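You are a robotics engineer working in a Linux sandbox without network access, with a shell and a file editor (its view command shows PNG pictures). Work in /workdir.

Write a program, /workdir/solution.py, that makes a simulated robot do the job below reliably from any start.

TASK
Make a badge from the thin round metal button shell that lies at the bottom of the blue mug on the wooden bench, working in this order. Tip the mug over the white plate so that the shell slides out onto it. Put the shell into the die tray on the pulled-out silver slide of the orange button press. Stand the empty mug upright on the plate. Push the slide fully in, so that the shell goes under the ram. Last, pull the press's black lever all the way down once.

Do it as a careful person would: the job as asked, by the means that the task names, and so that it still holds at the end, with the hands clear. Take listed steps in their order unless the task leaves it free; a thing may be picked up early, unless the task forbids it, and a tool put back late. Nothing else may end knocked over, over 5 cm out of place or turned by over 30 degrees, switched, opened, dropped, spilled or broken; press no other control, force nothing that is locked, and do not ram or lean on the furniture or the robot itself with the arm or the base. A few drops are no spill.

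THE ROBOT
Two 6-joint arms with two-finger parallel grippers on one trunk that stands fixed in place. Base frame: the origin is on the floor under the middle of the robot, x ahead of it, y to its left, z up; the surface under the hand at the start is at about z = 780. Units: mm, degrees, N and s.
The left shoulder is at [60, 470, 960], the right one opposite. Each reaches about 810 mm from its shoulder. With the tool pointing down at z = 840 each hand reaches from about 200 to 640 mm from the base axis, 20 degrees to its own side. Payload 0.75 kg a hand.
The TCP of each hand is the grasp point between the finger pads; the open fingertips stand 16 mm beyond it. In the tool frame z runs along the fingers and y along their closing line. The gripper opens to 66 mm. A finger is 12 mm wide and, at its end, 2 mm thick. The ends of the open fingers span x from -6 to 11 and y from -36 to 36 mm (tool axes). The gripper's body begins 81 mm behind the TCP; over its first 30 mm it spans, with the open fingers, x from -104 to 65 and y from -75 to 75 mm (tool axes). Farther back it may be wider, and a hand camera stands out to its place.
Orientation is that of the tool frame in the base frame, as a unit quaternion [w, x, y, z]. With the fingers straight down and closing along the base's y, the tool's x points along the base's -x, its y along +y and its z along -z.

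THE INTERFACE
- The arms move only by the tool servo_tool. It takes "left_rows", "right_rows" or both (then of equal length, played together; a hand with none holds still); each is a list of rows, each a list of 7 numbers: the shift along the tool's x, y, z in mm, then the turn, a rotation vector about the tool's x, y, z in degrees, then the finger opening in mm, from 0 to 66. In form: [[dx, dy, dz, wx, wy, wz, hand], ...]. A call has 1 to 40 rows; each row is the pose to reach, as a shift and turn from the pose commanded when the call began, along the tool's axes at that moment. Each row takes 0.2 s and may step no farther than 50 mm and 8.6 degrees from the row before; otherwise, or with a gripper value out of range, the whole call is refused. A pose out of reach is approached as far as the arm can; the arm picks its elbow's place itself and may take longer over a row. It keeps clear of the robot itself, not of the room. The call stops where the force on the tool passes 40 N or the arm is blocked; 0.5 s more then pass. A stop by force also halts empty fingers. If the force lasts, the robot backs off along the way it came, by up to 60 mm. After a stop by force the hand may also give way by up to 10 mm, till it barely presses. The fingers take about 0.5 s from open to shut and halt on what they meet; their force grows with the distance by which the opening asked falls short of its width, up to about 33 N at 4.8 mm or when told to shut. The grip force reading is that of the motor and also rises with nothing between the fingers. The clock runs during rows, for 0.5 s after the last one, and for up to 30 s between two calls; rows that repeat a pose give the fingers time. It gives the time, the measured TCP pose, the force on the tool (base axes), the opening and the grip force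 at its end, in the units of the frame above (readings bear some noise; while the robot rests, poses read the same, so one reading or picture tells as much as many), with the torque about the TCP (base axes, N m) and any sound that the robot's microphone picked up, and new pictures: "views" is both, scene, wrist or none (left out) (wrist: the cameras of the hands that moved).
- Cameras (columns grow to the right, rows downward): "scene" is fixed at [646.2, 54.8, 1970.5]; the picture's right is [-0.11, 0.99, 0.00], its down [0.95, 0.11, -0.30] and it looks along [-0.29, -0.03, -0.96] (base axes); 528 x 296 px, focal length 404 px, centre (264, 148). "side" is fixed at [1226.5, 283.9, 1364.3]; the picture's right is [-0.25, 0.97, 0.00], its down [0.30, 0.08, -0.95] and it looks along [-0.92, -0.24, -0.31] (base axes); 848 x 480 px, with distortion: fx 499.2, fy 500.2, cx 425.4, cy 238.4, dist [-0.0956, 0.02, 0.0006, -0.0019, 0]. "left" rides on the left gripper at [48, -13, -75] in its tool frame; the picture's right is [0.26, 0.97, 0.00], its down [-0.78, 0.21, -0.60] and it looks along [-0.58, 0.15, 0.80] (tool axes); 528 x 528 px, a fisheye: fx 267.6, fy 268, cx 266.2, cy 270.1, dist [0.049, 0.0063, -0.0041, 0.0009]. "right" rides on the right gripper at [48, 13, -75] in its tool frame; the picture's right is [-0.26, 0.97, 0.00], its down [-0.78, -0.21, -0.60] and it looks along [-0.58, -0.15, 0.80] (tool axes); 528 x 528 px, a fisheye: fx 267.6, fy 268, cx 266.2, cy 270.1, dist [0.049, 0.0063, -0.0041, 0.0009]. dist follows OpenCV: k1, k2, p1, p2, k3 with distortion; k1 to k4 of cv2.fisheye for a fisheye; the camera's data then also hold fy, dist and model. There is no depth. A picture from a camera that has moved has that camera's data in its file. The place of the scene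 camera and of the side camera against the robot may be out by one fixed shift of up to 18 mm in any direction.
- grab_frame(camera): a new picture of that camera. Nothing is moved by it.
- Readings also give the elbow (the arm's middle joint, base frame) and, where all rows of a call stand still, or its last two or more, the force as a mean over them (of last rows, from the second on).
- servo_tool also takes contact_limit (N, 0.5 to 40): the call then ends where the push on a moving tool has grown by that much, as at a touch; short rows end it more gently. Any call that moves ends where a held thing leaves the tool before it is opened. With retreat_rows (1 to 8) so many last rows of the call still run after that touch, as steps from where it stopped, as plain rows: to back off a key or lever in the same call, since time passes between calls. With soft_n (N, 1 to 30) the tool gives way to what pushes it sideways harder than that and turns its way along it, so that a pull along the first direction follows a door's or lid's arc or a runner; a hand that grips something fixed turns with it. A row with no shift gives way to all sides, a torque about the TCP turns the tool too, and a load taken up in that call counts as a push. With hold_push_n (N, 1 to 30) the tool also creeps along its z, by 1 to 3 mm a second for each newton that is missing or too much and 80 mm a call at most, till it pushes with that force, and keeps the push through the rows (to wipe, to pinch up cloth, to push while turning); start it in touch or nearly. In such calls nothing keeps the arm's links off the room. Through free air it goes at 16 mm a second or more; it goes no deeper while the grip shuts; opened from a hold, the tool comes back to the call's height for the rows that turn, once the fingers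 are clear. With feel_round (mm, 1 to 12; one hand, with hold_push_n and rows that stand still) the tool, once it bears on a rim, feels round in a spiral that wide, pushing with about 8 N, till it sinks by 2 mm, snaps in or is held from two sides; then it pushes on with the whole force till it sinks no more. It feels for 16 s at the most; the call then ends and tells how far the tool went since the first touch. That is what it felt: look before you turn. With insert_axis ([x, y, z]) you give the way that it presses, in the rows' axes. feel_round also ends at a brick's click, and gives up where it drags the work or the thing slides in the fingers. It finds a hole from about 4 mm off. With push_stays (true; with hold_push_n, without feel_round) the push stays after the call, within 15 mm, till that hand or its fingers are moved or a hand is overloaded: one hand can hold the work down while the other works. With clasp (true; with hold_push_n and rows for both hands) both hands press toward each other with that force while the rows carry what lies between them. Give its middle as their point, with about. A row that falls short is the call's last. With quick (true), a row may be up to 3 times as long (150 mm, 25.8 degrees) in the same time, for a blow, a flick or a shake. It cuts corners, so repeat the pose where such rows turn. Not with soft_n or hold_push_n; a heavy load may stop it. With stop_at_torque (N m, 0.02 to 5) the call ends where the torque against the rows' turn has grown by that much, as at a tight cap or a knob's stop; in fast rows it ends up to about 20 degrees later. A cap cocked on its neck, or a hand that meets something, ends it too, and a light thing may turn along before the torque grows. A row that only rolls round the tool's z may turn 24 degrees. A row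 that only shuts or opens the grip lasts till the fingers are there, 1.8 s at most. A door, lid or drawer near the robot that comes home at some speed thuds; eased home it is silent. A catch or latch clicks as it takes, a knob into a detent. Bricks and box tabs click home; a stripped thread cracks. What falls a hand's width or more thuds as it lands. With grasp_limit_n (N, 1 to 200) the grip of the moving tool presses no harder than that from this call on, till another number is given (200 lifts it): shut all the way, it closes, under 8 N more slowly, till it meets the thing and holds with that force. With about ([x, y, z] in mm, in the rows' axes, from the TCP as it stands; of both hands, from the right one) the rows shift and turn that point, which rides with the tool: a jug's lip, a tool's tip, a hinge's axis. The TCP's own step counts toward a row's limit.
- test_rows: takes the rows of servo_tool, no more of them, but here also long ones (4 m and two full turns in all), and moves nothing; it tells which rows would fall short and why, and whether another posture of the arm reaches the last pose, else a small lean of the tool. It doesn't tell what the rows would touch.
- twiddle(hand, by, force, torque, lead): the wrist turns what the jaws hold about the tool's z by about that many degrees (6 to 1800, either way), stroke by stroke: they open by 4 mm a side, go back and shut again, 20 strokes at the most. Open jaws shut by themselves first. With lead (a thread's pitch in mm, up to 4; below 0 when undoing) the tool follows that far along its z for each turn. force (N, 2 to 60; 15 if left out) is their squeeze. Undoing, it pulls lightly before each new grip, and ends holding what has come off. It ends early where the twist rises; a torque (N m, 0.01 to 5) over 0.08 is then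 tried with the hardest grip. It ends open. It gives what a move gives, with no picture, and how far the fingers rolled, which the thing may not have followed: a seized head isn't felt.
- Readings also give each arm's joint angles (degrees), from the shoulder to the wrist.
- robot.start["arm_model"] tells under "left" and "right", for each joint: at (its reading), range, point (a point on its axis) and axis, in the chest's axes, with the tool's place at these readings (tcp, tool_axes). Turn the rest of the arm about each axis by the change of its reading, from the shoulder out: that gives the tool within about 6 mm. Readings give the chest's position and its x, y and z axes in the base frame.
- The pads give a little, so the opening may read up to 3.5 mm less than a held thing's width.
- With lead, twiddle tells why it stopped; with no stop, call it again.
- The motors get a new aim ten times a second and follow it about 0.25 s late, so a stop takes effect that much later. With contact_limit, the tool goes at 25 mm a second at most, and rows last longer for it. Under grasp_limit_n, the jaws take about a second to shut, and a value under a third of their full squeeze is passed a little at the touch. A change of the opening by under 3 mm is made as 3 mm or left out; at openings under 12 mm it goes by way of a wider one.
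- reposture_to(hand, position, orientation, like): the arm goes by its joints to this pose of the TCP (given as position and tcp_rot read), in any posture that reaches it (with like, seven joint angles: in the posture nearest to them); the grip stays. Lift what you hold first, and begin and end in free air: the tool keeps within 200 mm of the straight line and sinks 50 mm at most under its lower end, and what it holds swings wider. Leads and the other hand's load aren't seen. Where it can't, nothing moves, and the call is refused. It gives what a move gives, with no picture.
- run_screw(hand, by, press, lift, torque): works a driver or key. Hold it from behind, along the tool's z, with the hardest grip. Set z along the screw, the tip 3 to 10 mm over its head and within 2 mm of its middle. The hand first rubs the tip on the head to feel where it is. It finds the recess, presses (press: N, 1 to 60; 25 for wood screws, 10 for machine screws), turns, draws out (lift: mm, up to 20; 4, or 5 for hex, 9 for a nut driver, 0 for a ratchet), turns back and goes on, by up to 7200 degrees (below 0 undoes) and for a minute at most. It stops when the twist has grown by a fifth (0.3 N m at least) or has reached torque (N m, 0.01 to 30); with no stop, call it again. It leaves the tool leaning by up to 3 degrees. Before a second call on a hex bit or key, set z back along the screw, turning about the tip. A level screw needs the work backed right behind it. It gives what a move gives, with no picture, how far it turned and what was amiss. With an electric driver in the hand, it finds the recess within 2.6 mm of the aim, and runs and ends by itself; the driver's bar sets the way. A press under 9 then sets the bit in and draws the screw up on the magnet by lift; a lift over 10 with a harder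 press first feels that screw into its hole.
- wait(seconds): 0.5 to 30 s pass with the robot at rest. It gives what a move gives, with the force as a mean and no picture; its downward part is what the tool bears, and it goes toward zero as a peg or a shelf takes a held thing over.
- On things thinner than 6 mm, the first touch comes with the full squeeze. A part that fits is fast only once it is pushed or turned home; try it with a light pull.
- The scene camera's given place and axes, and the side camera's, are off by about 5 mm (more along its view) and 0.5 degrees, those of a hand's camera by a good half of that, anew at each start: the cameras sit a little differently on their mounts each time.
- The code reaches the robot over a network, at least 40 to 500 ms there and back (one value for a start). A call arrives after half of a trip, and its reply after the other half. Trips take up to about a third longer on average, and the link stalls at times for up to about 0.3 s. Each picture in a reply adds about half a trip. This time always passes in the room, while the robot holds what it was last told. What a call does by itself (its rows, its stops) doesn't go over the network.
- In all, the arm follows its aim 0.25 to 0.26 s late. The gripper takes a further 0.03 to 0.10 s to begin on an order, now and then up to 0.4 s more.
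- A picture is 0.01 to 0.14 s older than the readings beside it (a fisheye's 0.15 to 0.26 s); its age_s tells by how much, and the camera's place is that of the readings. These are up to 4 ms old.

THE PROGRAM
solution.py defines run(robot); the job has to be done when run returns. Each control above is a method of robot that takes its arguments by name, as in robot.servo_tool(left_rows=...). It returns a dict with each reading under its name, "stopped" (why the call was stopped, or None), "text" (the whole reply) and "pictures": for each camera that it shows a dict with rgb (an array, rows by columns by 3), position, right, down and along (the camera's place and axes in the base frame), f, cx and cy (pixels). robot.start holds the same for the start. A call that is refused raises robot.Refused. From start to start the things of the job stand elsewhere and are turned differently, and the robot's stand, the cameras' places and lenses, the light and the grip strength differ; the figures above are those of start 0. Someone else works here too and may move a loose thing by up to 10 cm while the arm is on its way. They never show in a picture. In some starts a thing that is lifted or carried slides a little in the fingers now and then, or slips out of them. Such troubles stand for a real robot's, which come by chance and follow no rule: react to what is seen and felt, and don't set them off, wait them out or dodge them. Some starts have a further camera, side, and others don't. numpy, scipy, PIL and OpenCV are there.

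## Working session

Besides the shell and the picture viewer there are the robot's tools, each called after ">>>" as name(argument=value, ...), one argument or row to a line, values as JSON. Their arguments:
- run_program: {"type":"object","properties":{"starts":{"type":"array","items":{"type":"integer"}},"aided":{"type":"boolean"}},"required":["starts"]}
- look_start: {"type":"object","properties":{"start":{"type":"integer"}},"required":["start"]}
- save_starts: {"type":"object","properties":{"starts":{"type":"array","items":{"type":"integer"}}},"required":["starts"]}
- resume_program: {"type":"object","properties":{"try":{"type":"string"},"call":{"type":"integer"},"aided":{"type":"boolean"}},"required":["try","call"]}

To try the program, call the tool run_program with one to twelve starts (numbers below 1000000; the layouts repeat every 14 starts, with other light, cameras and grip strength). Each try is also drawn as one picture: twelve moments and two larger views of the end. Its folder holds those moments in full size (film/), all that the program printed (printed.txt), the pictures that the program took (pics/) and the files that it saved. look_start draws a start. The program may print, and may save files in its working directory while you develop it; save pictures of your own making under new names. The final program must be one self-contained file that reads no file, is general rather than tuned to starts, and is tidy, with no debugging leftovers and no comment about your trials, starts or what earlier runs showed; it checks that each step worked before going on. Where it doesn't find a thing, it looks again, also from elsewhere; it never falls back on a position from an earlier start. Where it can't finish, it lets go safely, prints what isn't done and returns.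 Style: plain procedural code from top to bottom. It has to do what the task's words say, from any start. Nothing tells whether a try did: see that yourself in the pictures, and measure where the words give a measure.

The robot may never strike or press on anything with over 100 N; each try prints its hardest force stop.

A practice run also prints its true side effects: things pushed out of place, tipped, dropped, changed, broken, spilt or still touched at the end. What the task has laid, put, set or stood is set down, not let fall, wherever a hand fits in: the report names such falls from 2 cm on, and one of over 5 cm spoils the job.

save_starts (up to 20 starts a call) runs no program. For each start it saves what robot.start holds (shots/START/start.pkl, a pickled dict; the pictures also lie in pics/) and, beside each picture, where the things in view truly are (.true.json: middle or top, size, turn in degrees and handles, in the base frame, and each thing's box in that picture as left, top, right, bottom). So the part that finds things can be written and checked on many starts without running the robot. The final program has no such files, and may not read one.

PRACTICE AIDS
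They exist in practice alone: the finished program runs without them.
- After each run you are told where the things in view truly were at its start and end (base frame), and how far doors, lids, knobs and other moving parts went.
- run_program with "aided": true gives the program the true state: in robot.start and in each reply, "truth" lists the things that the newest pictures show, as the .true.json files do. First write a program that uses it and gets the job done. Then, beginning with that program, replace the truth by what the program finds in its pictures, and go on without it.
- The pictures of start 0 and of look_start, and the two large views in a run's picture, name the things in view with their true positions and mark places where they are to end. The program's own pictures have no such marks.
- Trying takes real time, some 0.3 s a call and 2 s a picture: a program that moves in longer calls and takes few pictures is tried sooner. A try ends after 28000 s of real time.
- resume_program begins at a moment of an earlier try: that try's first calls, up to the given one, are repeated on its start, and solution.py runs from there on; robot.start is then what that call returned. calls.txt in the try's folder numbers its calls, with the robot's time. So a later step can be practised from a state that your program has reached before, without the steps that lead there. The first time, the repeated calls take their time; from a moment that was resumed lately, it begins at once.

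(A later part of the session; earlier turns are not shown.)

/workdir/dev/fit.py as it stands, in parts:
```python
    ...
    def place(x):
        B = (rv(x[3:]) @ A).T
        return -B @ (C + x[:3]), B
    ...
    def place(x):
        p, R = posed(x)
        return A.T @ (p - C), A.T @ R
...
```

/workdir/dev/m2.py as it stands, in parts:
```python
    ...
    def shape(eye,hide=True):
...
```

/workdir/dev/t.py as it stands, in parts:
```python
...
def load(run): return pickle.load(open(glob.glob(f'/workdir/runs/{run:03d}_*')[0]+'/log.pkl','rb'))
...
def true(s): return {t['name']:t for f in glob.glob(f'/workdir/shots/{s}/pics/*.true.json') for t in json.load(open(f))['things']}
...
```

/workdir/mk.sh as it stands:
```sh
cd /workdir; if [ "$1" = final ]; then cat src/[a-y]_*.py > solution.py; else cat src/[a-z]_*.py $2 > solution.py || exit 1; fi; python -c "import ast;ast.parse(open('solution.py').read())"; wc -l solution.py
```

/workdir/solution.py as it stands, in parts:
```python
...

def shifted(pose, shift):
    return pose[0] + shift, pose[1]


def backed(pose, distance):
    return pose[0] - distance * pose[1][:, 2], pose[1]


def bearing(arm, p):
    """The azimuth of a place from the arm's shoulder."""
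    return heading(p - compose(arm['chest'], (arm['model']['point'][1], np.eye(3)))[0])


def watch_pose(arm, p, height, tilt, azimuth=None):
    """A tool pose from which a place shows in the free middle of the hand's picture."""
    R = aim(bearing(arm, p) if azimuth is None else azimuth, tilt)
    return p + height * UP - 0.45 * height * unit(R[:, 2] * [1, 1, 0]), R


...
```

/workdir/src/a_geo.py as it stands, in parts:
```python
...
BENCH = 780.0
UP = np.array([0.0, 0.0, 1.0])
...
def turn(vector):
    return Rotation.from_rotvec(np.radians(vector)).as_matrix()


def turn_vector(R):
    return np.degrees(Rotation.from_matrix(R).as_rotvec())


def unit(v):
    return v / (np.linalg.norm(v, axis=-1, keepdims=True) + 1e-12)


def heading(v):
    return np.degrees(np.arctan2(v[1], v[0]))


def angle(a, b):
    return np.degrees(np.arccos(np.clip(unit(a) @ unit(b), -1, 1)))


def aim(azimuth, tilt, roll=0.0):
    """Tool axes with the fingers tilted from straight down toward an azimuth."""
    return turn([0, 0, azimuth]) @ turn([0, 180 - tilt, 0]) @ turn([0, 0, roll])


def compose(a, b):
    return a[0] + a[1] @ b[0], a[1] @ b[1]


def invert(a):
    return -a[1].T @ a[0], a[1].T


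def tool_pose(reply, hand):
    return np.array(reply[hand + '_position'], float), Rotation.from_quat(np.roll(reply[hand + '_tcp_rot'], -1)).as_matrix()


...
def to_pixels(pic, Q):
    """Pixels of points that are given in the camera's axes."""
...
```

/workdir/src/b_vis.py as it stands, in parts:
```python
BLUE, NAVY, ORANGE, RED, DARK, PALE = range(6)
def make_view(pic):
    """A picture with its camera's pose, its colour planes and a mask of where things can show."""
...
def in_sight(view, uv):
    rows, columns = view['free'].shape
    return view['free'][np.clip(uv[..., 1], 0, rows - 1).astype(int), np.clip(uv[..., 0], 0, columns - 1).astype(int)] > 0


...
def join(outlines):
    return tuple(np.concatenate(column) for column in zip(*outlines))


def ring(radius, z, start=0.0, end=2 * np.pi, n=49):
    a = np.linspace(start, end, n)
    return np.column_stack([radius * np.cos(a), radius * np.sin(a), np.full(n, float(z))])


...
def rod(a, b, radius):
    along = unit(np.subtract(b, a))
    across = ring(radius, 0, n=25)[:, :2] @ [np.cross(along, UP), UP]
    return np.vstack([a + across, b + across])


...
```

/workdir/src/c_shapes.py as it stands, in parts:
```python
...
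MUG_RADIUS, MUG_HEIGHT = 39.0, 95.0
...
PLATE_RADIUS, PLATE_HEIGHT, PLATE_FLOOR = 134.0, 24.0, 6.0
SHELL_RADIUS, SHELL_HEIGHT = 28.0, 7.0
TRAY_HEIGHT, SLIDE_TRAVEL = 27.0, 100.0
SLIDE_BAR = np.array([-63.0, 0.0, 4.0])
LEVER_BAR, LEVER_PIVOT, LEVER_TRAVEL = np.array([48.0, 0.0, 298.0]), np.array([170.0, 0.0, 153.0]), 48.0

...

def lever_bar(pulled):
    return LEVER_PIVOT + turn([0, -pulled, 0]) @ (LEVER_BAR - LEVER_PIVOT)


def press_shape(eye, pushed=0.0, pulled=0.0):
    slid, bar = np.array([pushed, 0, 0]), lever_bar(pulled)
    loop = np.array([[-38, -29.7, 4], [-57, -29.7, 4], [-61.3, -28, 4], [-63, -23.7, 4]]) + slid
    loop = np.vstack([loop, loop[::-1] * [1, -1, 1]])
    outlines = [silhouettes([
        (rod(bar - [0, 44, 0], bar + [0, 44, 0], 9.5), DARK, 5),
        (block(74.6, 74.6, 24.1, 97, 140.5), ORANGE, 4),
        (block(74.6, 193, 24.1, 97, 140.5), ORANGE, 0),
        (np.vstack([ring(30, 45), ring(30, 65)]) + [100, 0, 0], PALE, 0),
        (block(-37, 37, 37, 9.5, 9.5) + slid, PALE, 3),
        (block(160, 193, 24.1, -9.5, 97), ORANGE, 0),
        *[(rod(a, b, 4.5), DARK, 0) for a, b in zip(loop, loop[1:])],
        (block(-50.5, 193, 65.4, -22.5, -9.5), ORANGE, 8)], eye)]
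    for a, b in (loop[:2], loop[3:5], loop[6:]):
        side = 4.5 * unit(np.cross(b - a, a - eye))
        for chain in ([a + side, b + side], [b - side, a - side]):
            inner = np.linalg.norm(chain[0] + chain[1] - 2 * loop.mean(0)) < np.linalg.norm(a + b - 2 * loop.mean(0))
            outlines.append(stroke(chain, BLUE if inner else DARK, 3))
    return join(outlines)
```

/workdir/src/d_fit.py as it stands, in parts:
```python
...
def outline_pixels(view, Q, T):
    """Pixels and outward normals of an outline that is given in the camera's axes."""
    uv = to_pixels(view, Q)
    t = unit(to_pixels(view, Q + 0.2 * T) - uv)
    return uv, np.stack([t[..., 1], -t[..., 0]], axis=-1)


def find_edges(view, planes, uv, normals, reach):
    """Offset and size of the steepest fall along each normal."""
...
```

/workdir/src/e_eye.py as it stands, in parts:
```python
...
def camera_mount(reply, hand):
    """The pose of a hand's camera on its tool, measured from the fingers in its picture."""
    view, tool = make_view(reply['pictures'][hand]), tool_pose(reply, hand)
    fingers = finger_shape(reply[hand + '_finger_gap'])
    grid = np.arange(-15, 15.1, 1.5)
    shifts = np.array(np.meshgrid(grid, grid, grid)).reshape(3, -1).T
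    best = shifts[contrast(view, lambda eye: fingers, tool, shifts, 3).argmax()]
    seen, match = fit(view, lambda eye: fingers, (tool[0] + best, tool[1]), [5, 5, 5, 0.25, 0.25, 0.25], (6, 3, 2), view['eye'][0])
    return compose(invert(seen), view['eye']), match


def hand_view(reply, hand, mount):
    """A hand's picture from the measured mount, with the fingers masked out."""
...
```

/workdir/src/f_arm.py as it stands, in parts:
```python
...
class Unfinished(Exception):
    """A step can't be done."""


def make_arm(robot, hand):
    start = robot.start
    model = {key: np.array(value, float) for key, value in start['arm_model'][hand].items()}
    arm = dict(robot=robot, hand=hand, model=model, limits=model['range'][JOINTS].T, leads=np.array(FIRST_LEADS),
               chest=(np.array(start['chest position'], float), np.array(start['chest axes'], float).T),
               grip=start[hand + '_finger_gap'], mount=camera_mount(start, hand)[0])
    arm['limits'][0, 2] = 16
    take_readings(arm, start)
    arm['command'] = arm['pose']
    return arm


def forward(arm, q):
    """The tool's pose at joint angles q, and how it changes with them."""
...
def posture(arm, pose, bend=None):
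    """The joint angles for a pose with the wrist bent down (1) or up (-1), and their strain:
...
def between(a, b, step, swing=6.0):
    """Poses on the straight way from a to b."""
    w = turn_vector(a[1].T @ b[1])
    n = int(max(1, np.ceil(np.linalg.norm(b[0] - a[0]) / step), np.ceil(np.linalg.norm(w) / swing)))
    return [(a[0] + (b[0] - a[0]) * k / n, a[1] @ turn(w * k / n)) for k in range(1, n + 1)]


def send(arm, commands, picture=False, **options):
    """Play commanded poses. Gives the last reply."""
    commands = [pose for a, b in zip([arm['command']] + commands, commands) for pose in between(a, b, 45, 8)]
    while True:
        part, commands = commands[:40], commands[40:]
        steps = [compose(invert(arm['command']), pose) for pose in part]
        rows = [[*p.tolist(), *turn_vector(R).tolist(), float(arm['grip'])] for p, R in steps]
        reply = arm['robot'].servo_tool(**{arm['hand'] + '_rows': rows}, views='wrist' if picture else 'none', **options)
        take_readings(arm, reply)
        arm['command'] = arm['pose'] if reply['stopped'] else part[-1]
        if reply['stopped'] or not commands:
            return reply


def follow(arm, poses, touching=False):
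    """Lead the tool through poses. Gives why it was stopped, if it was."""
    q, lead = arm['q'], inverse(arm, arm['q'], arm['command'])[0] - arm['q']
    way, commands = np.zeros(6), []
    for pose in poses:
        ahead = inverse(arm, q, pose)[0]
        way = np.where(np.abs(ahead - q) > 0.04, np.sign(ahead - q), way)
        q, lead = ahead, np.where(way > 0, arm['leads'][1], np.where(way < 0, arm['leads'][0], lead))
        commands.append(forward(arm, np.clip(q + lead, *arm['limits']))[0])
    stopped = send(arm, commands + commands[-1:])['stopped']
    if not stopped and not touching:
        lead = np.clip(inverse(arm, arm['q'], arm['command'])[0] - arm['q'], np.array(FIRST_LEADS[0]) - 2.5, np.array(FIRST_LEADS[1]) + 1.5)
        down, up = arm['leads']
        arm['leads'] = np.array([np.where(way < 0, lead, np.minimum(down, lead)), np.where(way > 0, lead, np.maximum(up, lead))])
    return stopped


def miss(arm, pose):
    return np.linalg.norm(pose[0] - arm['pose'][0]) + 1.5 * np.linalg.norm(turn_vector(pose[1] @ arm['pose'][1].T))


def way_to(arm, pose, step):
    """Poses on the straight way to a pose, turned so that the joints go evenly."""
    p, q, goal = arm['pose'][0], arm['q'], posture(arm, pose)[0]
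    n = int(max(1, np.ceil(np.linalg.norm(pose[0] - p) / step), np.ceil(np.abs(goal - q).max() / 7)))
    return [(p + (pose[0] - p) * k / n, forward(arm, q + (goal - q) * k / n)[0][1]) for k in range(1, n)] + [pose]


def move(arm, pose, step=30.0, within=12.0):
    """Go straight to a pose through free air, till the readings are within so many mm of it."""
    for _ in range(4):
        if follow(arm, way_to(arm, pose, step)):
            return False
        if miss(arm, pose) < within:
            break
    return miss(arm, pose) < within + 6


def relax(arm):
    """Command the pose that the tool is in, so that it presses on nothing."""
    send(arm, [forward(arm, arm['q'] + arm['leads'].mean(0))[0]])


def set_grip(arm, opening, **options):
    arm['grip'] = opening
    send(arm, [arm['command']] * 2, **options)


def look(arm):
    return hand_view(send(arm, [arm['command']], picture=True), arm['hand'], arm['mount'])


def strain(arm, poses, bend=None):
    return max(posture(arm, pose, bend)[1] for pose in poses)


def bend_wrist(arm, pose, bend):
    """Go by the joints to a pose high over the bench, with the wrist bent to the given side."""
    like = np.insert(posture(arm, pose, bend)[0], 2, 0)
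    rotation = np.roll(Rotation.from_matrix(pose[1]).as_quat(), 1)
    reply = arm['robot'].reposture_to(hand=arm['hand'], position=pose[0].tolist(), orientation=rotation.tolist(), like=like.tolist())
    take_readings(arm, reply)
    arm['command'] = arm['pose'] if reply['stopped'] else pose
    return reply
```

View /workdir/m.png

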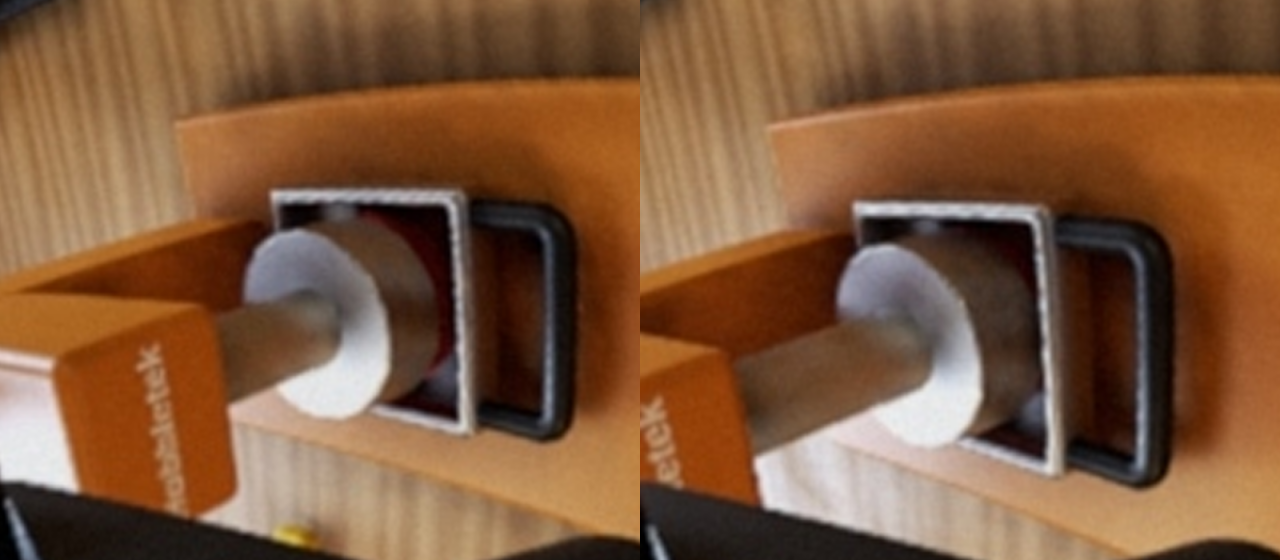

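```bash
cd /workdir
python - <<'E'
s=open('src/f_arm.py').read()
s=s.replace('''    """A step can't be done."""
''','''    """A step can't be done."""


class Slipped(Unfinished):
    """A hand has lost what it held."""
''')
s=s.replace("""grip=start[hand + '_finger_gap'], mount=camera_mount(start, hand)[0])
    arm['limits'][0, 2] = 16
""","""grip=start[hand + '_finger_gap'], mount=camera_mount(start, hand), held=None)
    arm['limits'][:, 2] = 16, 172
""")
s=s.replace('''        arm['command'] = arm['pose'] if reply['stopped'] else part[-1]
        if reply['stopped'] or not commands:''','''        arm['command'] = arm['pose'] if reply['stopped'] else part[-1]
        if arm['held'] and arm['gap'] < 4:
            arm['held'] = None
            raise Slipped(f"the {arm['hand']} hand lost its hold")
        if reply['stopped'] or not commands:''')
s=s.replace('''def follow(arm, poses, touching=False):''','''def follow(arm, poses, touching=False, **options):''')
s=s.replace("send(arm, commands + commands[-1:])['stopped']","send(arm, commands + commands[-1:], **options)['stopped']")
i=s.index('def move(');
s=s[:i]+'''def move(arm, pose, step=30.0, within=12.0):
    """Go straight to a pose through free air, till the readings are within so many mm of it."""
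    for _ in range(4):
        if follow(arm, way_to(arm, pose, step)) and arm['held']:
            set_grip(arm, arm['grip'])
        if miss(arm, pose) < within:
            return
        step = min(step, 15)
    if miss(arm, pose) > within + 20:
        raise Unfinished(f"the {arm['hand']} arm can't get to where it has to")


def travel(arm, pose, bend):
    """Go to a pose high over the bench, and bend the wrist to the given side on the way."""
    if arm['q'][4] * bend < 0:
        like = np.insert(posture(arm, pose, bend)[0], 2, 0)
        rotation = np.roll(Rotation.from_matrix(pose[1]).as_quat(), 1)
        reply = arm['robot'].reposture_to(hand=arm['hand'], position=pose[0].tolist(), orientation=rotation.tolist(), like=like.tolist())
        take_readings(arm, reply)
        arm['command'] = arm['pose'] if reply['stopped'] else pose
    else:
        move(arm, pose, 40)


def lower(arm, pose, depth):
    """Go down to a pose and on below it, by depth at the most, till something bears the hand."""
    for below in np.arange(4, depth + 1, 4):
        goal = shifted(pose, -below * UP)
        if follow(arm, between(arm['pose'], goal, 3), touching=True) or arm['pose'][0][2] - goal[0][2] > 5:
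            break


def relax(arm):
    """Command the pose that the tool is in, so that it presses on nothing."""
    send(arm, [forward(arm, arm['q'] + arm['leads'].mean(0))[0]])


def set_grip(arm, opening, **options):
    arm['grip'] = opening
    send(arm, [arm['command']] * 2, **options)


def look(arm):
    return hand_view(send(arm, [arm['command']], picture=True), arm['hand'], arm['mount'])


def strain(arm, poses, bend):
    return max(posture(arm, pose, bend)[1] for pose in poses)
'''
open('src/f_arm.py','w').write(s)

s=open('src/e_eye.py').read()
s=s.replace("seen, match = fit(view, lambda eye: fingers, (tool[0] + best, tool[1]), [5, 5, 5, 0.25, 0.25, 0.25], (6, 3, 2), view['eye'][0])\n    return compose(invert(seen), view['eye']), match",
"seen, match = fit(view, lambda eye: fingers, (tool[0] + best, tool[1]), [5, 5, 5, 0.25, 0.25, 0.25], (6, 3, 2), view['eye'][0])\n    return compose(invert(seen if match > 0.5 else tool), view['eye'])")
open('src/e_eye.py','w').write(s)

s=open('src/a_geo.py').read()
s=s.replace('''def tool_pose(''','''def shifted(pose, shift):
    return pose[0] + shift, pose[1]


def backed(pose, distance):
    return pose[0] - distance * pose[1][:, 2], pose[1]


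def levelled(pose):
    """A pose with its z as it is and its x turned toward the base's x."""
    return pose[0], Rotation.align_vectors([pose[1][:, 2]], [UP])[0].as_matrix()


def on_bench(p, height=0.0, yaw=0.0):
    return np.array([p[0], p[1], BENCH + height]), turn([0, 0, yaw])


def tool_pose(''')
open('src/a_geo.py','w').write(s)
s=open('src/c_shapes.py').read()
s=s.replace("""    return join(outlines)
""","""    return join(outlines)


def loaded_press_shape(eye):
    return press_shape(eye, SLIDE_TRAVEL)
""") if 'loaded_press_shape' not in s else s
s=s.replace("def press_shape(eye, pushed=0.0, pulled=0.0):","def press_shape(eye, pushed=0.0):").replace("slid, bar = np.array([pushed, 0, 0]), lever_bar(pulled)","slid = np.array([pushed, 0, 0])").replace("(rod(bar - [0, 44, 0], bar + [0, 44, 0], 9.5), DARK, 5)","(rod(LEVER_BAR - [0, 44, 0], LEVER_BAR + [0, 44, 0], 9.5), DARK, 5)")
s=s.replace("np.vstack([ring(30, 45), ring(30, 65)])","np.vstack([ring(26, 38), ring(26, 62)])").replace("np.array([170.0, 0.0, 153.0]), 48.0","np.array([170.0, 0.0, 153.0])").replace("LEVER_PIVOT, LEVER_TRAVEL =","LEVER_PIVOT =")
s=s.replace('''def lever_bar(pulled):
    return LEVER_PIVOT + turn([0, -pulled, 0]) @ (LEVER_BAR - LEVER_PIVOT)


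''','')
open('src/c_shapes.py','w').write(s)
E
grep -c loaded_press_shape src/c_shapes.py
cat > src/g_find.py <<'E'


# ---------------------------------------------------------------- finding things

BENCH_MIDDLE, ALL_ROUND = np.array([520.0, 0.0]), range(0, 360, 12)


def scene_view(robot):
    return make_view(robot.grab_frame(camera='scene')['pictures']['scene'])


def spot(scene, shape, guess, radius, slack, yaws=(0,)):
    """Where a thing most likely is in the scene camera's picture, and whether it stands out there."""
    pose, score = search(scene, shape, guess, radius, slack, yaws)
    return fit(scene, shape, pose, [8, 8, 0.5, 0.2, 0.2, 3], (3, 2))[0], score > 0.45


def spot_mug(scene, shape):
    return spot(scene, shape, on_bench(BENCH_MIDDLE), 480, 5, ALL_ROUND)[0]


def locate(view, shape, guess, slack, radius=130, yaws=(0,), enough=0.6):
    """A thing's pose in a hand's picture: close to a guess, or else within a radius of it."""
    for reach, turns in ((12, (0,)), (radius, yaws)):
        pose = search(view, shape, guess, reach, slack, turns)[0]
        pose, match = fit(view, shape, pose, [10, 10, 10, 4, 4, 4], (14, 8, 4, 2))
        if match > enough:
            return pose
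    return None


def hide(view, shape, pose):
    """Mask out what a held thing covers."""
    p, R = compose(invert(view['eye']), pose)
    blot = cv2.convexHull(to_pixels(view, shape(-R.T @ p)[0] @ R.T + p).round().astype(np.int32))
    free = view['free'].copy()
    cv2.fillPoly(free, [blot], 0)
    cv2.polylines(free, [blot], True, 0, 9)
    return dict(view, free=free)


def bearing(arm, p):
    """The azimuth of a place from the arm's shoulder."""
    return heading(p - compose(arm['chest'], (arm['model']['point'][1], np.eye(3)))[0])


def watch_pose(arm, p, press):
    """A tool pose, clear of the press, from which a place shows in the free middle of the hand's picture."""
    azimuth = bearing(arm, p)
    for back in range(90, 300, 30):
        tcp = on_bench(p - turn([0, 0, azimuth]) @ [back, 0, 0], 190)[0]
        x, y, _ = press[1].T @ (tcp - press[0])
        for tilt in (20, 30, 40):
            if (x < -110 or y > 200) and strain(arm, [(tcp, aim(azimuth, tilt))], 1) < 1:
                return tcp, aim(azimuth, tilt)
    return None


def seek(arm, shape, guess, slack, press, yaws=(0,)):
    """Look for a thing from above: where it is expected, then from places all round."""
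    arm['grip'] = 0 if arm['held'] else 66
    for shift in ([0, 0, 0], [-70, 100, 0], [70, 100, 0], [70, -100, 0], [-70, -100, 0]):
        pose = watch_pose(arm, guess[0] + shift, press)
        if pose:
            if arm['pose'][0][2] < BENCH + 120:
                move(arm, (on_bench(backed(arm['pose'], 30)[0], 160)[0], arm['pose'][1]))
            travel(arm, pose, 1)
            found = locate(look(arm), shape, shifted(guess, shift), slack, 160, yaws)
            if found:
                return found
    return None
E
cat > src/h_job.py <<'E'


# ---------------------------------------------------------------- the mug, in the left hand
# One finger goes through the handle's loop, at a slant that keeps its knuckle off the mug's wall,
# and the grip pinches the loop's outer bar. Rolling the hand then tips the mug.

MUG_GRIP = np.array([71.5, 0.0, 50.0]) - aim(-105, 62, -10) @ [3.2, 0, 0], aim(-105, 62, -10)
MUG_GAP = 26
POURING = np.array([[0, 80, 100, 115, 125], [55, 55, 46, 32, 26]])


def come_up_to_mug(left, mug):
    """Bring the fingers before the handle. Gives the mug's pose, or None if it isn't there any more."""
    left['grip'] = 50
    over = compose(mug, MUG_GRIP)
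    over = on_bench(backed(over, 60)[0], 190)[0], aim(heading(over[1][:, 2]), 80)
    if strain(left, [over, compose(mug, MUG_GRIP)], -1) > 8:
        raise Unfinished("the mug's handle is out of reach")
    travel(left, over, -1)
    for back in (100, 60):
        pose = backed(compose(mug, MUG_GRIP), back)
        if back == 60 or strain(left, [pose], -1) < 1:
            move(left, pose, 25, back / 15)
            seen = locate(look(left), mug_shape, mug, 5, 30, (-15, 0, 15))
            if seen is None or np.linalg.norm(seen[0] - mug[0]) > 35:
                return None
            mug = seen
    return mug


def take_mug(left, mug, press):
    """Find the mug, grasp it and lift it a little. Gives the pose that it stood in."""
    for _ in range(5):
        seen = seek(left, mug_shape, mug, 5, press, ALL_ROUND)
        if seen is None:
            mug = spot_mug(scene_view(left['robot']), mug_shape)
            continue
        mug, seen = seen, come_up_to_mug(left, seen)
        if seen is None:
            continue
        mug, grip = seen, compose(seen, MUG_GRIP)
        left['grip'] = MUG_GAP
        move(left, backed(grip, 27), 12, 2.5)
        follow(left, between(left['pose'], grip, 4), touching=True)
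        look(left)
        set_grip(left, 0)
        if 5 < left['gap'] < 17:
            left['held'] = compose(invert(left['pose']), mug)
            move(left, shifted(left['pose'], 28 * UP), 6, 8)
            measure_mug(left)
            return mug
        release_mug(left)
    raise Unfinished("can't find or grasp the mug")


def measure_mug(left):
    """See how the mug sits in the fingers: it settles under its weight, and may slide."""
    view, best = look(left), 0.4
    guess = compose(view['tool'], left['held'])
    for roll in (0, 10):
        start = compose(view['tool'], compose((np.zeros(3), turn([0, 0, roll])), compose(invert(view['tool']), guess)))
        pose, match = fit(view, mug_shape, start, [3, 3, 3, 5, 5, 5], (20, 12, 6, 3, 2), view['tool'][0])
        if match > best:
            left['held'], best = compose(invert(view['tool']), pose), match


def release_mug(left):
    """Open, mostly with the outer finger, and draw the inner one out of the loop."""
    left['held'], left['grip'] = None, MUG_GAP
    pose = compose(left['pose'], (np.array([0, 4.0, 0]), np.eye(3)))
    follow(left, between(left['pose'], pose, 2), touching=True)
    look(left)
    follow(left, between(left['pose'], backed(pose, 12), 4), touching=True)
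    look(left)
    follow(left, between(left['pose'], backed(pose, 30), 4), touching=True)
    left['grip'] = 50
    move(left, backed(pose, 65), 12)


def upright_pose(left, level, p):
    """A tool pose, easy on the arm, that has the held mug upright on p."""
    poses = [compose((p, level @ turn([0, 0, bearing(left, p) + 95 + more])), invert(left['held'])) for more in (30, 40, 20, 50, 10, 0)]
    return min(poses, key=lambda pose: strain(left, [pose], -1) // 1)


def carry_mug(left, level, p):
    """Carry the mug upright to over a place, just high enough to clear the plate."""
    pose = upright_pose(left, level, p + 50 * UP)
    if left['pose'][0][2] < pose[0][2] - 10:
        move(left, shifted(left['pose'], (pose[0][2] - left['pose'][0][2]) * UP), 10, 8)
    move(left, pose, 18, 8)


def find_plate(left, right, plate, home, press):
    """The middle of the plate's floor for the left hand, from how it lies to the mug in that hand."""
    scene, mug = scene_view(left['robot']), compose(left['pose'], left['held'])
    seen, sure = spot(scene, plate_shape, on_bench(plate), 200, 10)
    held, held_sure = spot(scene, mug_shape, mug, 40, 4)
    if not sure:
        seen = seek(right, plate_shape, on_bench(plate), 10, press)
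        if seen is None:
            raise Unfinished("can't find the plate")
        move(right, shifted(right['pose'], [-120, -160, 0]))
    elif held_sure:
        seen = shifted(seen, mug[0] - held[0])
    return np.r_[seen[0][:2], home[0][2] + PLATE_FLOOR]


def bring_over_plate(left, right, plate, home, press):
    """Carry the mug over the plate, wherever that is by now. Gives the middle of the plate's floor."""
    plate = find_plate(left, right, plate, home, press)
    for _ in range(4):
        carry_mug(left, levelled(home)[1], plate)
        measure_mug(left)
        before, plate = plate, find_plate(left, right, plate, home, press)
        if np.linalg.norm(plate - before) < 25:
            return plate
    raise Unfinished("the plate doesn't stay in place")


def pouring_pose(left, level, plate, azimuth, tilt, more=0.0):
    """The tool pose that has the mug tipped by tilt, with its lip low over the plate's middle."""
    sag = np.degrees(np.arctan2(-left['held'][1][1, 2], -left['held'][1][0, 2]))
    R = level @ aim(azimuth, 76, tilt - sag)
    foot, axes = compose((np.zeros(3), R), left['held'])
    axis = axes[:, 2]
    mouth, low = foot + MUG_HEIGHT * axis, MUG_RADIUS * unit(axis * axis[2] - UP)
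    p = plate - mouth - (low + 12 * unit(axis * [1, 1, 0])) * min(1, tilt / 80)
    p[2] = plate[2] + np.interp(tilt, *POURING) + more - min(mouth[2], foot[2]) - low[2]
    return p, R


def pour(left, level, plate, shake):
    """Tip the mug slowly over the plate, shake it if asked, and right it again."""
    most = 160 if shake else 150
    azimuths = bearing(left, plate) + np.array([0, -10, 10, -20, 20, -30, 30])
    azimuth = min(azimuths, key=lambda a: strain(left, [pouring_pose(left, level, plate, a, t) for t in (0, 60, 105, most)], -1) // 1)
    move(left, pouring_pose(left, level, plate, azimuth, 0), 15, 8)
    for first, last, step in ((0, 85, 5), (85, 105, 2.5), (105, 125, 2), (125, most, 3)):
        poses = [pouring_pose(left, level, plate, azimuth, tilt) for tilt in np.linspace(first, last, round((last - first) / step) + 1)]
        follow(left, poses[1:])
        move(left, poses[-1], 10, 6)
        if last in (85, most):
            measure_mug(left)
    if shake:
        follow(left, [pouring_pose(left, level, plate, azimuth, most - 8 * k, 15 * k) for k in (1, 0) * 4], touching=True)
    move(left, pouring_pose(left, level, plate, azimuth, most, 45), 10)
    follow(left, [pouring_pose(left, level, plate, azimuth, tilt, 45 * tilt / most) for tilt in np.linspace(most, 0, 24)])
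    measure_mug(left)


def set_mug_down(left, level, p):
    """Stand the mug on p and let go of it. Gives its pose, if it is seen upright."""
    down = upright_pose(left, level, p)
    move(left, shifted(down, 18 * UP), 8, 4)
    lower(left, down, 24)
    relax(left)
    mug = compose(left['pose'], left['held'])
    look(left)
    release_mug(left)
    mug = locate(look(left), mug_shape, mug, 5, 50, (-20, 0, 20))
    move(left, (on_bench(backed(left['pose'], 20)[0], 170)[0], aim(heading(left['pose'][1][:, 2]), 80)))
    return mug if mug and angle(mug[1][:, 2], level[:, 2]) < 12 else None


# ---------------------------------------------------------------- the shell, in the right hand

def shell_grip(shell, azimuth, tilt, clearance):
    """The tool pose with the fingertips on both sides of the shell, their lowest corners so far over its underside."""
    R = aim(azimuth, tilt)
    p = -R @ [5.0, 0, 15.6]
    p[2] = clearance - SHELL_HEIGHT / 2 - (R @ [7.8, 0, 15.6])[2]
    return compose(levelled(shell), (p, R))


def find_shell(right, near, press):
    """Look for the shell round a place, then wherever the scene camera suggests."""
    guess = on_bench(near, PLATE_FLOOR + SHELL_HEIGHT / 2)
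    return (seek(right, shell_shape, guess, 4, press)
            or seek(right, shell_shape, spot(scene_view(right['robot']), shell_shape, guess, 400, 4)[0], 4, press))


def choose_shell_grip(right, shell, press):
    """The azimuth and tilt for the shell: as steep as the arm and the press allow; in the tray, along its diagonal."""
    in_press = np.abs(compose(invert(press), shell)[0][:2]).max() < 45
    azimuths = [heading(press[1][:, 0]) + 45] if in_press else bearing(right, shell[0]) + np.array([0, -15, 15, -30, 30])
    for tilt in (36, 42, 48, 54, 60):
        for azimuth in azimuths:
            ahead = shifted(shell, 10 * turn([0, 0, azimuth])[:, 0])
            if strain(right, [shell_grip(ahead, azimuth, tilt, 0), shell_grip(shell, azimuth, tilt, 45)], 1) < 1:
                return azimuth, tilt
    raise Unfinished('the shell is out of reach')


def take_shell(right, shell, press):
    """Pinch the shell across its rim and lift it. Tells whether it came along."""
    azimuth, tilt = choose_shell_grip(right, shell, press)
    right['grip'] = 66
    for clearance, within in ((50, 6), (16, 2.5)):
        move(right, shell_grip(shell, azimuth, tilt, clearance), 20, within)
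        shell = locate(look(right), shell_shape, shell, 4, 25, enough=0.5)
        if shell is None:
            return False
    move(right, shell_grip(shell, azimuth, tilt, 10), 5, 2)
    lower(right, shell_grip(shell, azimuth, tilt, 0), 8)
    set_grip(right, 0, grasp_limit_n=20)
    if not 49 < right['gap'] < 60:
        set_grip(right, 66)
        return False
    right['held'] = compose(invert(shell_grip(shell, azimuth, tilt, 0)), shell)
    move(right, shifted(right['pose'], 45 * UP), 8)
    return True


def measure_shell(right):
    """See how the shell sits in the fingers. Gives the picture, with the shell masked out."""
    view = look(right)
    shell = locate(view, shell_shape, compose(view['tool'], right['held']), 4, 15, enough=0.45)
    if shell:
        right['held'] = compose(invert(view['tool']), shell)
    return hide(view, shell_shape, compose(view['tool'], right['held']))


def tray_pose(held, press, back, height):
    """The tool pose that has the shell so far over the tray's floor, and the fingertips in two of its corners."""
    R = aim(45, np.clip(angle(held[1][:, 2], -UP), 36, 60))
    return compose(press, ((height + SHELL_HEIGHT / 2) * UP - back * turn([0, 0, 45])[:, 0] - R @ held[0], R))


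def find_press(right, view, shape, press):
    """The press's pose near where it is expected; else from farther back."""
    press = locate(view, shape, press, 4, 40, (-8, 0, 8), 0.5) or seek(right, shape, press, 4, press, range(-30, 31, 6))
    if press is None:
        raise Unfinished("can't find the press")
    return press


def lay_shell(right, press):
    """Lay the held shell into the die tray and draw the hand back. Gives the press's pose."""
    move(right, tray_pose(right['held'], press, 75, 40), 20, 8)
    press = find_press(right, measure_shell(right), press_shape, press)
    for _ in range(4):
        move(right, tray_pose(right['held'], press, 0, 22), 12, 2.5)
        before, press = press, find_press(right, measure_shell(right), press_shape, press)
        if np.linalg.norm(press[0] - before[0]) > 10:
            continue
        move(right, tray_pose(right['held'], press, 0, 15), 4, 1.5)
        lower(right, tray_pose(right['held'], press, 0, 0), 8)
        if compose(invert(press), compose(right['pose'], right['held']))[0][2] < SHELL_HEIGHT / 2 + 6.5:
            break
        move(right, shifted(right['pose'], 12 * UP), 6)
    held, right['held'] = right['held'], None
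    set_grip(right, 63)
    move(right, shifted(right['pose'], 25 * UP), 6)
    right['grip'] = 66
    move(right, tray_pose(held, press, 60, 60), 20)
    return press


def lies_in_tray(shell, press):
    p, R = compose(invert(press), shell)
    return np.abs(p[:2]).max() < 7.5 and p[2] < SHELL_HEIGHT + 1.5 and angle(R[:, 2], UP) < 8


def load_press(right, shell, press):
    """Put the shell into the die tray, and again till it is seen to lie flat there. Gives the press's pose."""
    for _ in range(6):
        near = shell[0]
        try:
            if take_shell(right, shell, press):
                if np.linalg.norm(shell[0] - press[0]) > 120:
                    press = spot(scene_view(right['robot']), press_shape, press, 130, 4, range(-20, 21, 5))[0]
                press = lay_shell(right, press)
                view = look(right)
                press = find_press(right, view, press_shape, press)
                near, shell = press[0], locate(view, shell_shape, shifted(press, SHELL_HEIGHT / 2 * UP), 4, 40, enough=0.5)
                if shell and lies_in_tray(shell, press):
                    return press
                if shell:
                    continue
        except Slipped:
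            near = right['pose'][0]
        shell = find_shell(right, near, press)
        if shell is None:
            raise Unfinished("can't find the shell")
    raise Unfinished("the shell won't lie in the tray")


# ---------------------------------------------------------------- the press, with the right hand

def pushing_pose(press, pushed, height=0.0):
    """The tool pose with the shut fingers' side against the slide's bar."""
    R = aim(0, 30, -90)
    return compose(press, (SLIDE_BAR + [pushed - 11, 0, height - 7] - R @ [3.2, 0, 15.6], R))


def lever_pose(press, pulled):
    """The tool pose with the lever's bar, beside its shaft, between the fingers."""
    R = aim(0, 60, -90)
    return compose(press, (LEVER_PIVOT + turn([0, -pulled, 0]) @ (LEVER_BAR - LEVER_PIVOT) + [0, -24, 0] - R @ [3.2, 0, -2], R))


def slide_position(view, press):
    """How far the slide is in, and the press's pose."""
    fits = [(*fit(view, lambda eye: press_shape(eye, pushed), press, [10, 10, 10, 4, 4, 4], (10, 5, 2)), pushed) for pushed in range(100, -1, -10)]
    press, match, pushed = max(fits, key=lambda entry: entry[1])
    if match < 0.5:
        raise Unfinished("can't see the slide")
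    return pushed, press


def push_slide(right, press):
    """Push the slide in till it is felt and seen to be home. Gives the press's pose."""
    pushed = 0
    for attempt in range(4):
        right['grip'] = 0
        for back, height, within in ((50, 70, 12), (25, 8, 3)):
            move(right, pushing_pose(press, pushed - back, height), 20, within)
            press = locate(look(right), lambda eye: press_shape(eye, pushed), press, 4, 30, enough=0.5) or press
        height = (0, -3, 3, -5)[attempt]
        move(right, pushing_pose(press, pushed - 10, height), 6, 2)
        follow(right, between(right['pose'], pushing_pose(press, max(pushed - 5, 80), height), 6), touching=True)
        for _ in range(4):
            before = right['pose'][0]
            follow(right, between(right['pose'], pushing_pose(press, SLIDE_TRAVEL + 22, height), 2), touching=True, contact_limit=15)
            if np.linalg.norm(right['pose'][0] - before) < 3:
                break
        reached = (press[1].T @ (right['pose'][0] - pushing_pose(press, 0)[0]))[0]
        move(right, pushing_pose(press, 60, 15), 10)
        right['grip'] = 50
        move(right, pushing_pose(press, -30, 150), 25)
        move(right, backed(lever_pose(press, 0), 90))
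        view = look(right)
        pushed, press = slide_position(view, locate(view, loaded_press_shape, press, 4, 40, enough=0.5) or press)
        if pushed == SLIDE_TRAVEL and reached > SLIDE_TRAVEL - 10:
            return press
        move(right, pushing_pose(press, -30, 150))
    raise Unfinished("the slide won't go in")


def pull_lever(right, press):
    """Pull the lever down till the ram bears on the shell, and guide it back up against its spring."""
    for _ in range(3):
        move(right, backed(lever_pose(press, 0), 35), 15, 4)
        move(right, lever_pose(press, 0), 8, 5)
        set_grip(right, 0, grasp_limit_n=20)
        if 12 < right['gap'] < 26:
            break
        set_grip(right, 50)
        move(right, backed(lever_pose(press, 0), 90), 15)
        press = locate(look(right), loaded_press_shape, press, 4, 60) or press
    else:
        raise Unfinished("can't grasp the lever")
    asked = 0
    for goal in (36, 48, 52, 56, 60):
        stopped = follow(right, [lever_pose(press, a) for a in np.arange(asked + 2, goal + 1, 2)], touching=True)
        asked = goal
        pulled = min(np.arange(0, 70, 0.5), key=lambda a: miss(right, lever_pose(press, a)))
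        if stopped or asked - pulled > 7:
            break
    set_grip(right, 0)
    down = right['gap'] > 10 and pulled > 38
    follow(right, [lever_pose(press, a) for a in np.linspace(pulled, 0, 18)], touching=True)
    set_grip(right, 50)
    move(right, backed(lever_pose(press, 0), 45), 10)
    move(right, backed(lever_pose(press, 0), 140))
    if not down:
        raise Unfinished("the lever didn't go all the way down")


# ---------------------------------------------------------------- the job

def tip_shell_out(left, right, mug, plate, press):
    """Pour till the shell is seen outside the mug. The mug then waits in the hand, over its old place."""
    home, poured = mug, 0
    for _ in range(4):
        try:
            if not left['held']:
                home = take_mug(left, mug, press)
            plate = bring_over_plate(left, right, plate, home, press)
            pour(left, levelled(home)[1], plate, shake=poured > 0)
            carry_mug(left, levelled(home)[1], home[0])
        except Slipped:
            mug = on_bench(compose(left['pose'], invert(MUG_GRIP))[0])
            continue
        shell, poured = find_shell(right, plate, press), poured + 1
        if shell:
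            return home, plate, shell
        move(right, (np.r_[right['pose'][0][:2] + [-120, -160], BENCH + 190], right['pose'][1]))
    raise Unfinished("the shell doesn't come out of the mug")


def stand_mug(left, right, home, plate, press):
    """Stand the mug on the plate, and again till it is seen upright on the plate's flat middle."""
    mug, level = home, levelled(home)[1]
    for _ in range(4):
        try:
            if not left['held']:
                take_mug(left, mug, press)
            set_grip(left, 0)
            plate = bring_over_plate(left, right, plate, home, press)
            mug = set_mug_down(left, level, plate)
        except Slipped:
            mug = None
        if mug:
            move(left, shifted(left['pose'], [-20, 110, 40]))
            scene = scene_view(left['robot'])
            seen = spot(scene, mug_shape, mug, 50, 4)[0][0] - spot(scene, plate_shape, on_bench(plate), 200, 10)[0][0]
            if np.hypot(seen[0], seen[1]) < 35:
                return
        mug = mug or on_bench(compose(left['pose'], invert(MUG_GRIP))[0])
    raise Unfinished("the mug won't stand on the plate")


def let_go(left, right, home):
    """Set down what the hands still hold, and draw them back."""
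    try:
        if left['held']:
            move(left, shifted(left['pose'], 40 * UP), 10)
            carry_mug(left, levelled(home)[1], home[0])
            set_mug_down(left, levelled(home)[1], home[0])
    except (Unfinished, left['robot'].Refused):
        pass
    for arm in (left, right):
        try:
            if arm['held']:
                lower(arm, arm['pose'], 200)
            arm['held'] = None
            set_grip(arm, min(66, arm['gap'] + 16))
            move(arm, backed(arm['pose'], 60), 10)
        except (Unfinished, arm['robot'].Refused):
            pass


def run(robot):
    left, right = make_arm(robot, 'left'), make_arm(robot, 'right')
    scene = make_view(robot.start['pictures']['scene'])
    home = spot_mug(scene, filled_mug_shape)
    plate = spot(scene, plate_shape, on_bench(BENCH_MIDDLE), 480, 10)[0][0]
    press = spot(scene, press_shape, on_bench(BENCH_MIDDLE, TRAY_HEIGHT), 480, 4, range(-45, 46, 5))[0]
    steps = ['tip the shell onto the plate', 'put it into the die tray', 'stand the mug on the plate', 'push the slide in', 'pull the lever down']
    try:
        home, plate, shell = tip_shell_out(left, right, home, plate, press)
        steps.pop(0)
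        press = load_press(right, shell, press)
        steps.pop(0)
        stand_mug(left, right, home, plate, press)
        steps.pop(0)
        press = push_slide(right, press)
        steps.pop(0)
        pull_lever(right, press)
        print('The badge is pressed.')
    except (Unfinished, robot.Refused) as trouble:
        let_go(left, right, home)
        print(f"Stopped: {trouble}. Not done: {', '.join(steps)}.")
E
cat > src/z_dbg.py <<'E'


# ======== development logging ========
import sys as _sys, pickle as _pickle, traceback as _tb
np.set_printoptions(linewidth=200, suppress=True, precision=1)
_LOG, _N, _LINES, _goal = [], [0], [], [None]
_fit, _run, _follow, _search, _take = fit, run, follow, search, take_readings
def _P(s): _LINES.append(s)
def _who(k=2):
    f = _sys._getframe(k); names = []
    while f and f.f_code.co_name != 'run':
        if f.f_code.co_name not in ('send', 'follow', '<lambda>', '<genexpr>', '<listcomp>', 'take_readings'): names.append(f.f_code.co_name)
        f = f.f_back
    return '/'.join(names[::-1][-2:])
def _truth(r):
    T = {t['name']: t for t in r.get('truth') or []}
    out = []
    for n in ('mug', 'button shell', 'dinner plate'):
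        if n in T: out.append(f"{n.split()[-1]} {[int(x) for x in T[n]['centre']]} y{T[n]['yaw']:.0f} t{T[n]['tilt']} z{T[n].get('foot_top_z', [0])[0]:.0f}")
    for n in ('button press die slide', 'button press lever'):
        if n in T: out.append(f"{n[-5:]} {T[n]['now']}")
    return ' | '.join(out)
def follow(arm, poses, *a, **k):
    _goal[0] = poses[-1]
    return _follow(arm, poses, *a, **k)
def take_readings(arm, r):
    _take(arm, r)
    if 'command' not in arm: return
    h = arm['hand']; g, _goal[0] = _goal[0], None; _N[0] += 1
    e = '' if g is None else f"err {arm['pose'][0] - g[0]} {np.linalg.norm(turn_vector(arm['pose'][1] @ g[1].T)):.0f}d"
    extra = [l[:60] for l in r['text'].split('\n') if l.startswith('heard') or 'out of reach' in l]
    _LOG.append((_who(), r, dict(hand=h, n=_N[0], command=arm['command'], mount=arm['mount'], grip=arm['grip'], held=arm['held'], goal=g, fits=[])))
    _P(f"{_N[0]:3d} t{r['t']:.0f} {h[0]} {_who()} {arm['pose'][0].round().astype(int)} {e} g{arm['gap']} F{np.round(r[h + '_contact_force']).astype(int)} q{arm['q'].round().astype(int)} {(r['stopped'] or '')[:70]} {extra or ''}")
    if r.get('pictures') and r.get('truth'): _P('    TRUE ' + _truth(r))
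def scene_view(robot):
    r = robot.grab_frame(camera='scene'); _N[0] += 1
    _LOG.append((_who(), r, dict(hand='scene', n=_N[0], fits=[])))
    _P(f"{_N[0]:3d} scene {_who()}")
    if r.get('truth'): _P('    TRUE ' + _truth(r))
    return make_view(r['pictures']['scene'])
_score = [0]
def search(*a):
    out = _search(*a); _score[0] = out[1]
    return out
def fit(view, shape, guess, spread, reaches, pivot=None):
    pose, match = _fit(view, shape, guess, spread, reaches, pivot)
    if _LOG and ('tool' in view or view.get('model') != 'fisheye'):
        s = f"    fit {shape.__name__[:-6]} s{_score[0]:.2f} m{match:.2f} {pose[0]} n{np.degrees(pose[1][:2, 2]).round()} yaw {heading(pose[1][:, 0]):.0f}"
        if 'tool' in view and _who().split('/')[0] in ('take_mug', 'bring_over_plate', 'pour', 'measure_shell'):
            rel = compose(invert(view['tool']), pose); s += f" tcp {invert(rel)[0].round()} up {np.degrees(rel[1][:, 2]).round()}"
        _P(s); _score[0] = 0
        p, R = compose(invert(view['eye']), pose); P, T, K = shape(-R.T @ p); uv, n = outline_pixels(view, P @ R.T + p, T @ R.T)
        off, size = find_edges(view, K, uv, n, 3)
        last = [x for x in _LOG if x[1].get('pictures')][-1]
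        last[2]['fits'].append((shape.__name__, pose, match, uv, in_sight(view, uv), (size > .05) & (abs(off) < 1.5)))
    return pose, match
_lies = lies_in_tray
def lies_in_tray(shell, press):
    p, R = compose(invert(press), shell); _P(f"    INTRAY {p} tilt {angle(R[:, 2], UP):.1f}")
    return _lies(shell, press)
def run(robot):
    _LOG.append(('start', dict(robot.start), dict(fits=[])))
    try:
        (globals().get('_resume') or _run)(robot)
    except Exception:
        _P(_tb.format_exc()); print(_tb.format_exc()[-400:])
    open('trace.txt', 'w').write('\n'.join(_LINES) + '\n')
    for _, r, _ in _LOG:
        for k, p in list(r.get('pictures', {}).items()):
            r['pictures'][k] = dict(p, rgb=cv2.imencode('.jpg', p['rgb'][..., ::-1], [1, 97])[1])
    _pickle.dump(_LOG, open('log2.pkl', 'wb'))
def _restore(robot, run, call):
    import glob
    L = _pickle.load(open(glob.glob(f'/workdir/runs/{run:03d}_*')[0] + '/log2.pkl', 'rb'))
    class F: pass
    f = F(); f.start = dict(L[0][1]); f.start['pictures'] = {k: dict(p, rgb=np.ascontiguousarray(cv2.imdecode(p['rgb'], 1)[..., ::-1])) for k, p in f.start['pictures'].items()}
    arms = []
    for h in ('left', 'right'):
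        a = make_arm(f, h); a['robot'] = robot
        last = [(r, c) for _, r, c in L if c.get('hand') == h and c['n'] <= call]
        after = [c for _, r, c in L if c.get('hand') == h and c['n'] > call]
        if last: _take(a, last[-1][0]); a['grip'] = last[-1][1]['grip']; a['held'] = last[-1][1]['held']; a['command'] = after[0]['command'] if after else a['pose']
        arms.append(a)
    _N[0] = call
    return (*arms, {n: p for _, r, c in L if c.get('n', 0) <= call for n, p, *_ in c['fits']})
E
sed -i "s/labs.append(f\"{i} t{r\['t'\]:.0f} {t}\")/labs.append(f\"{i} {t}\")/" dev/t.py
cat > /tmp/a.py <<'E'
exec(open('dev/t.py').read())
for s in range(20):
    st=start(s);T=true(s);t0=time.time()
    scene=make_view(st['pictures']['scene'])
    home = spot_mug(scene, filled_mug_shape);plain=spot_mug(scene,mug_shape)
    plate = spot(scene, plate_shape, on_bench(BENCH_MIDDLE), 480, 10)[0][0]
    press = spot(scene, press_shape, on_bench(BENCH_MIDDLE, TRAY_HEIGHT), 480, 4, range(-45, 46, 5))[0]
    m=np.array(T['mug']['centre'][:2])-[0,18];e=home[0][:2]-m
    print(s,e.round(),'yaw %.0f'%heading(home[1][:,0]),'plain',(plain[0]-home[0])[:2].round(),'plate',(plate[:2]-T['dinner plate']['centre'][:2]-e).round(),'press',(press[0][:2]-m-[80,-480]-e).round(),'%.0f'%heading(press[1][:,0]),'%.1fs'%(time.time()-t0))
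E
python /tmp/a.py; sh mk.sh
```

```text
1
0 [11. 10.] yaw 94 plain [ 1. -3.] plate [-3. -7.] press [-2. -5.] 1 4.0s
1 [23. -3.] yaw 93 plain [ 0. -1.] plate [-4.  0.] press [-5.  1.] 0 3.1s
2 [ 6. -2.] yaw 90 plain [ 1. -0.] plate [-5.  5.] press [-3.  3.] 0 3.9s
3 [-14.   2.] yaw 88 plain [-0. -3.] plate [-2. -3.] press [ 0. -3.] 0 3.4s
4 [  1. -18.] yaw 90 plain [ 1. -0.] plate [-1.  2.] press [-1.  2.] 0 4.1s
5 [11. 12.] yaw 92 plain [ 1. -1.] plate [-2. -4.] press [-2. -2.] 0 3.5s
6 [-4. -4.] yaw 94 plain [ 0. -0.] plate [-7.  1.] press [1. 2.] 1 2.8s
7 [21. 15.] yaw 88 plain [-0. -0.] plate [-2. -3.] press [-1. -3.] -0 3.7s
8 [  4. -14.] yaw 89 plain [ 6. 10.] plate [1. 8.] press [ 4. 10.] 0 2.7s
9 [-6.  5.] yaw 90 plain [ 2. -0.] plate [2. 3.] press [1. 5.] -0 4.3s
10 [15.  8.] yaw 93 plain [ 0. -2.] plate [-4. -0.] press [-6.  1.] -0 2.6s
11 [12. 17.] yaw 93 plain [-2. -2.] plate [-8. -1.] press [-5. -3.] 1 2.8s
12 [-11.   3.] yaw 95 plain [151. 208.] plate [-9.  1.] press [-5. -0.] 0 2.7s
13 [  7. -19.] yaw 92 plain [ 1. -2.] plate [-4. -2.] press [-3. -1.] 0 3.9s
14 [ 8. 11.] yaw 89 plain [-1. -1.] plate [-2. -5.] press [-1. -4.] 1 3.9s
15 [4. 9.] yaw 93 plain [ 0. -1.] plate [-4. -0.] press [-5.  0.] 0 3.6s
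16 [  1. -10.] yaw 93 plain [ 0. -0.] plate [-5. -0.] press [-6. -0.] 0 3.9s
17 [15. -3.] yaw 93 plain [ 0. -1.] plate [-5. -3.] press [-1. -1.] 1 2.8s
18 [-17.   2.] yaw 93 plain [ 1. -2.] plate [-6. -1.] press [-5. -1.] 0 3.9s
19 [13. -3.] yaw 93 plain [-1. -2.] plate [-4. -0.] press [-3.  2.] 1 3.9s
1148 solution.py
```

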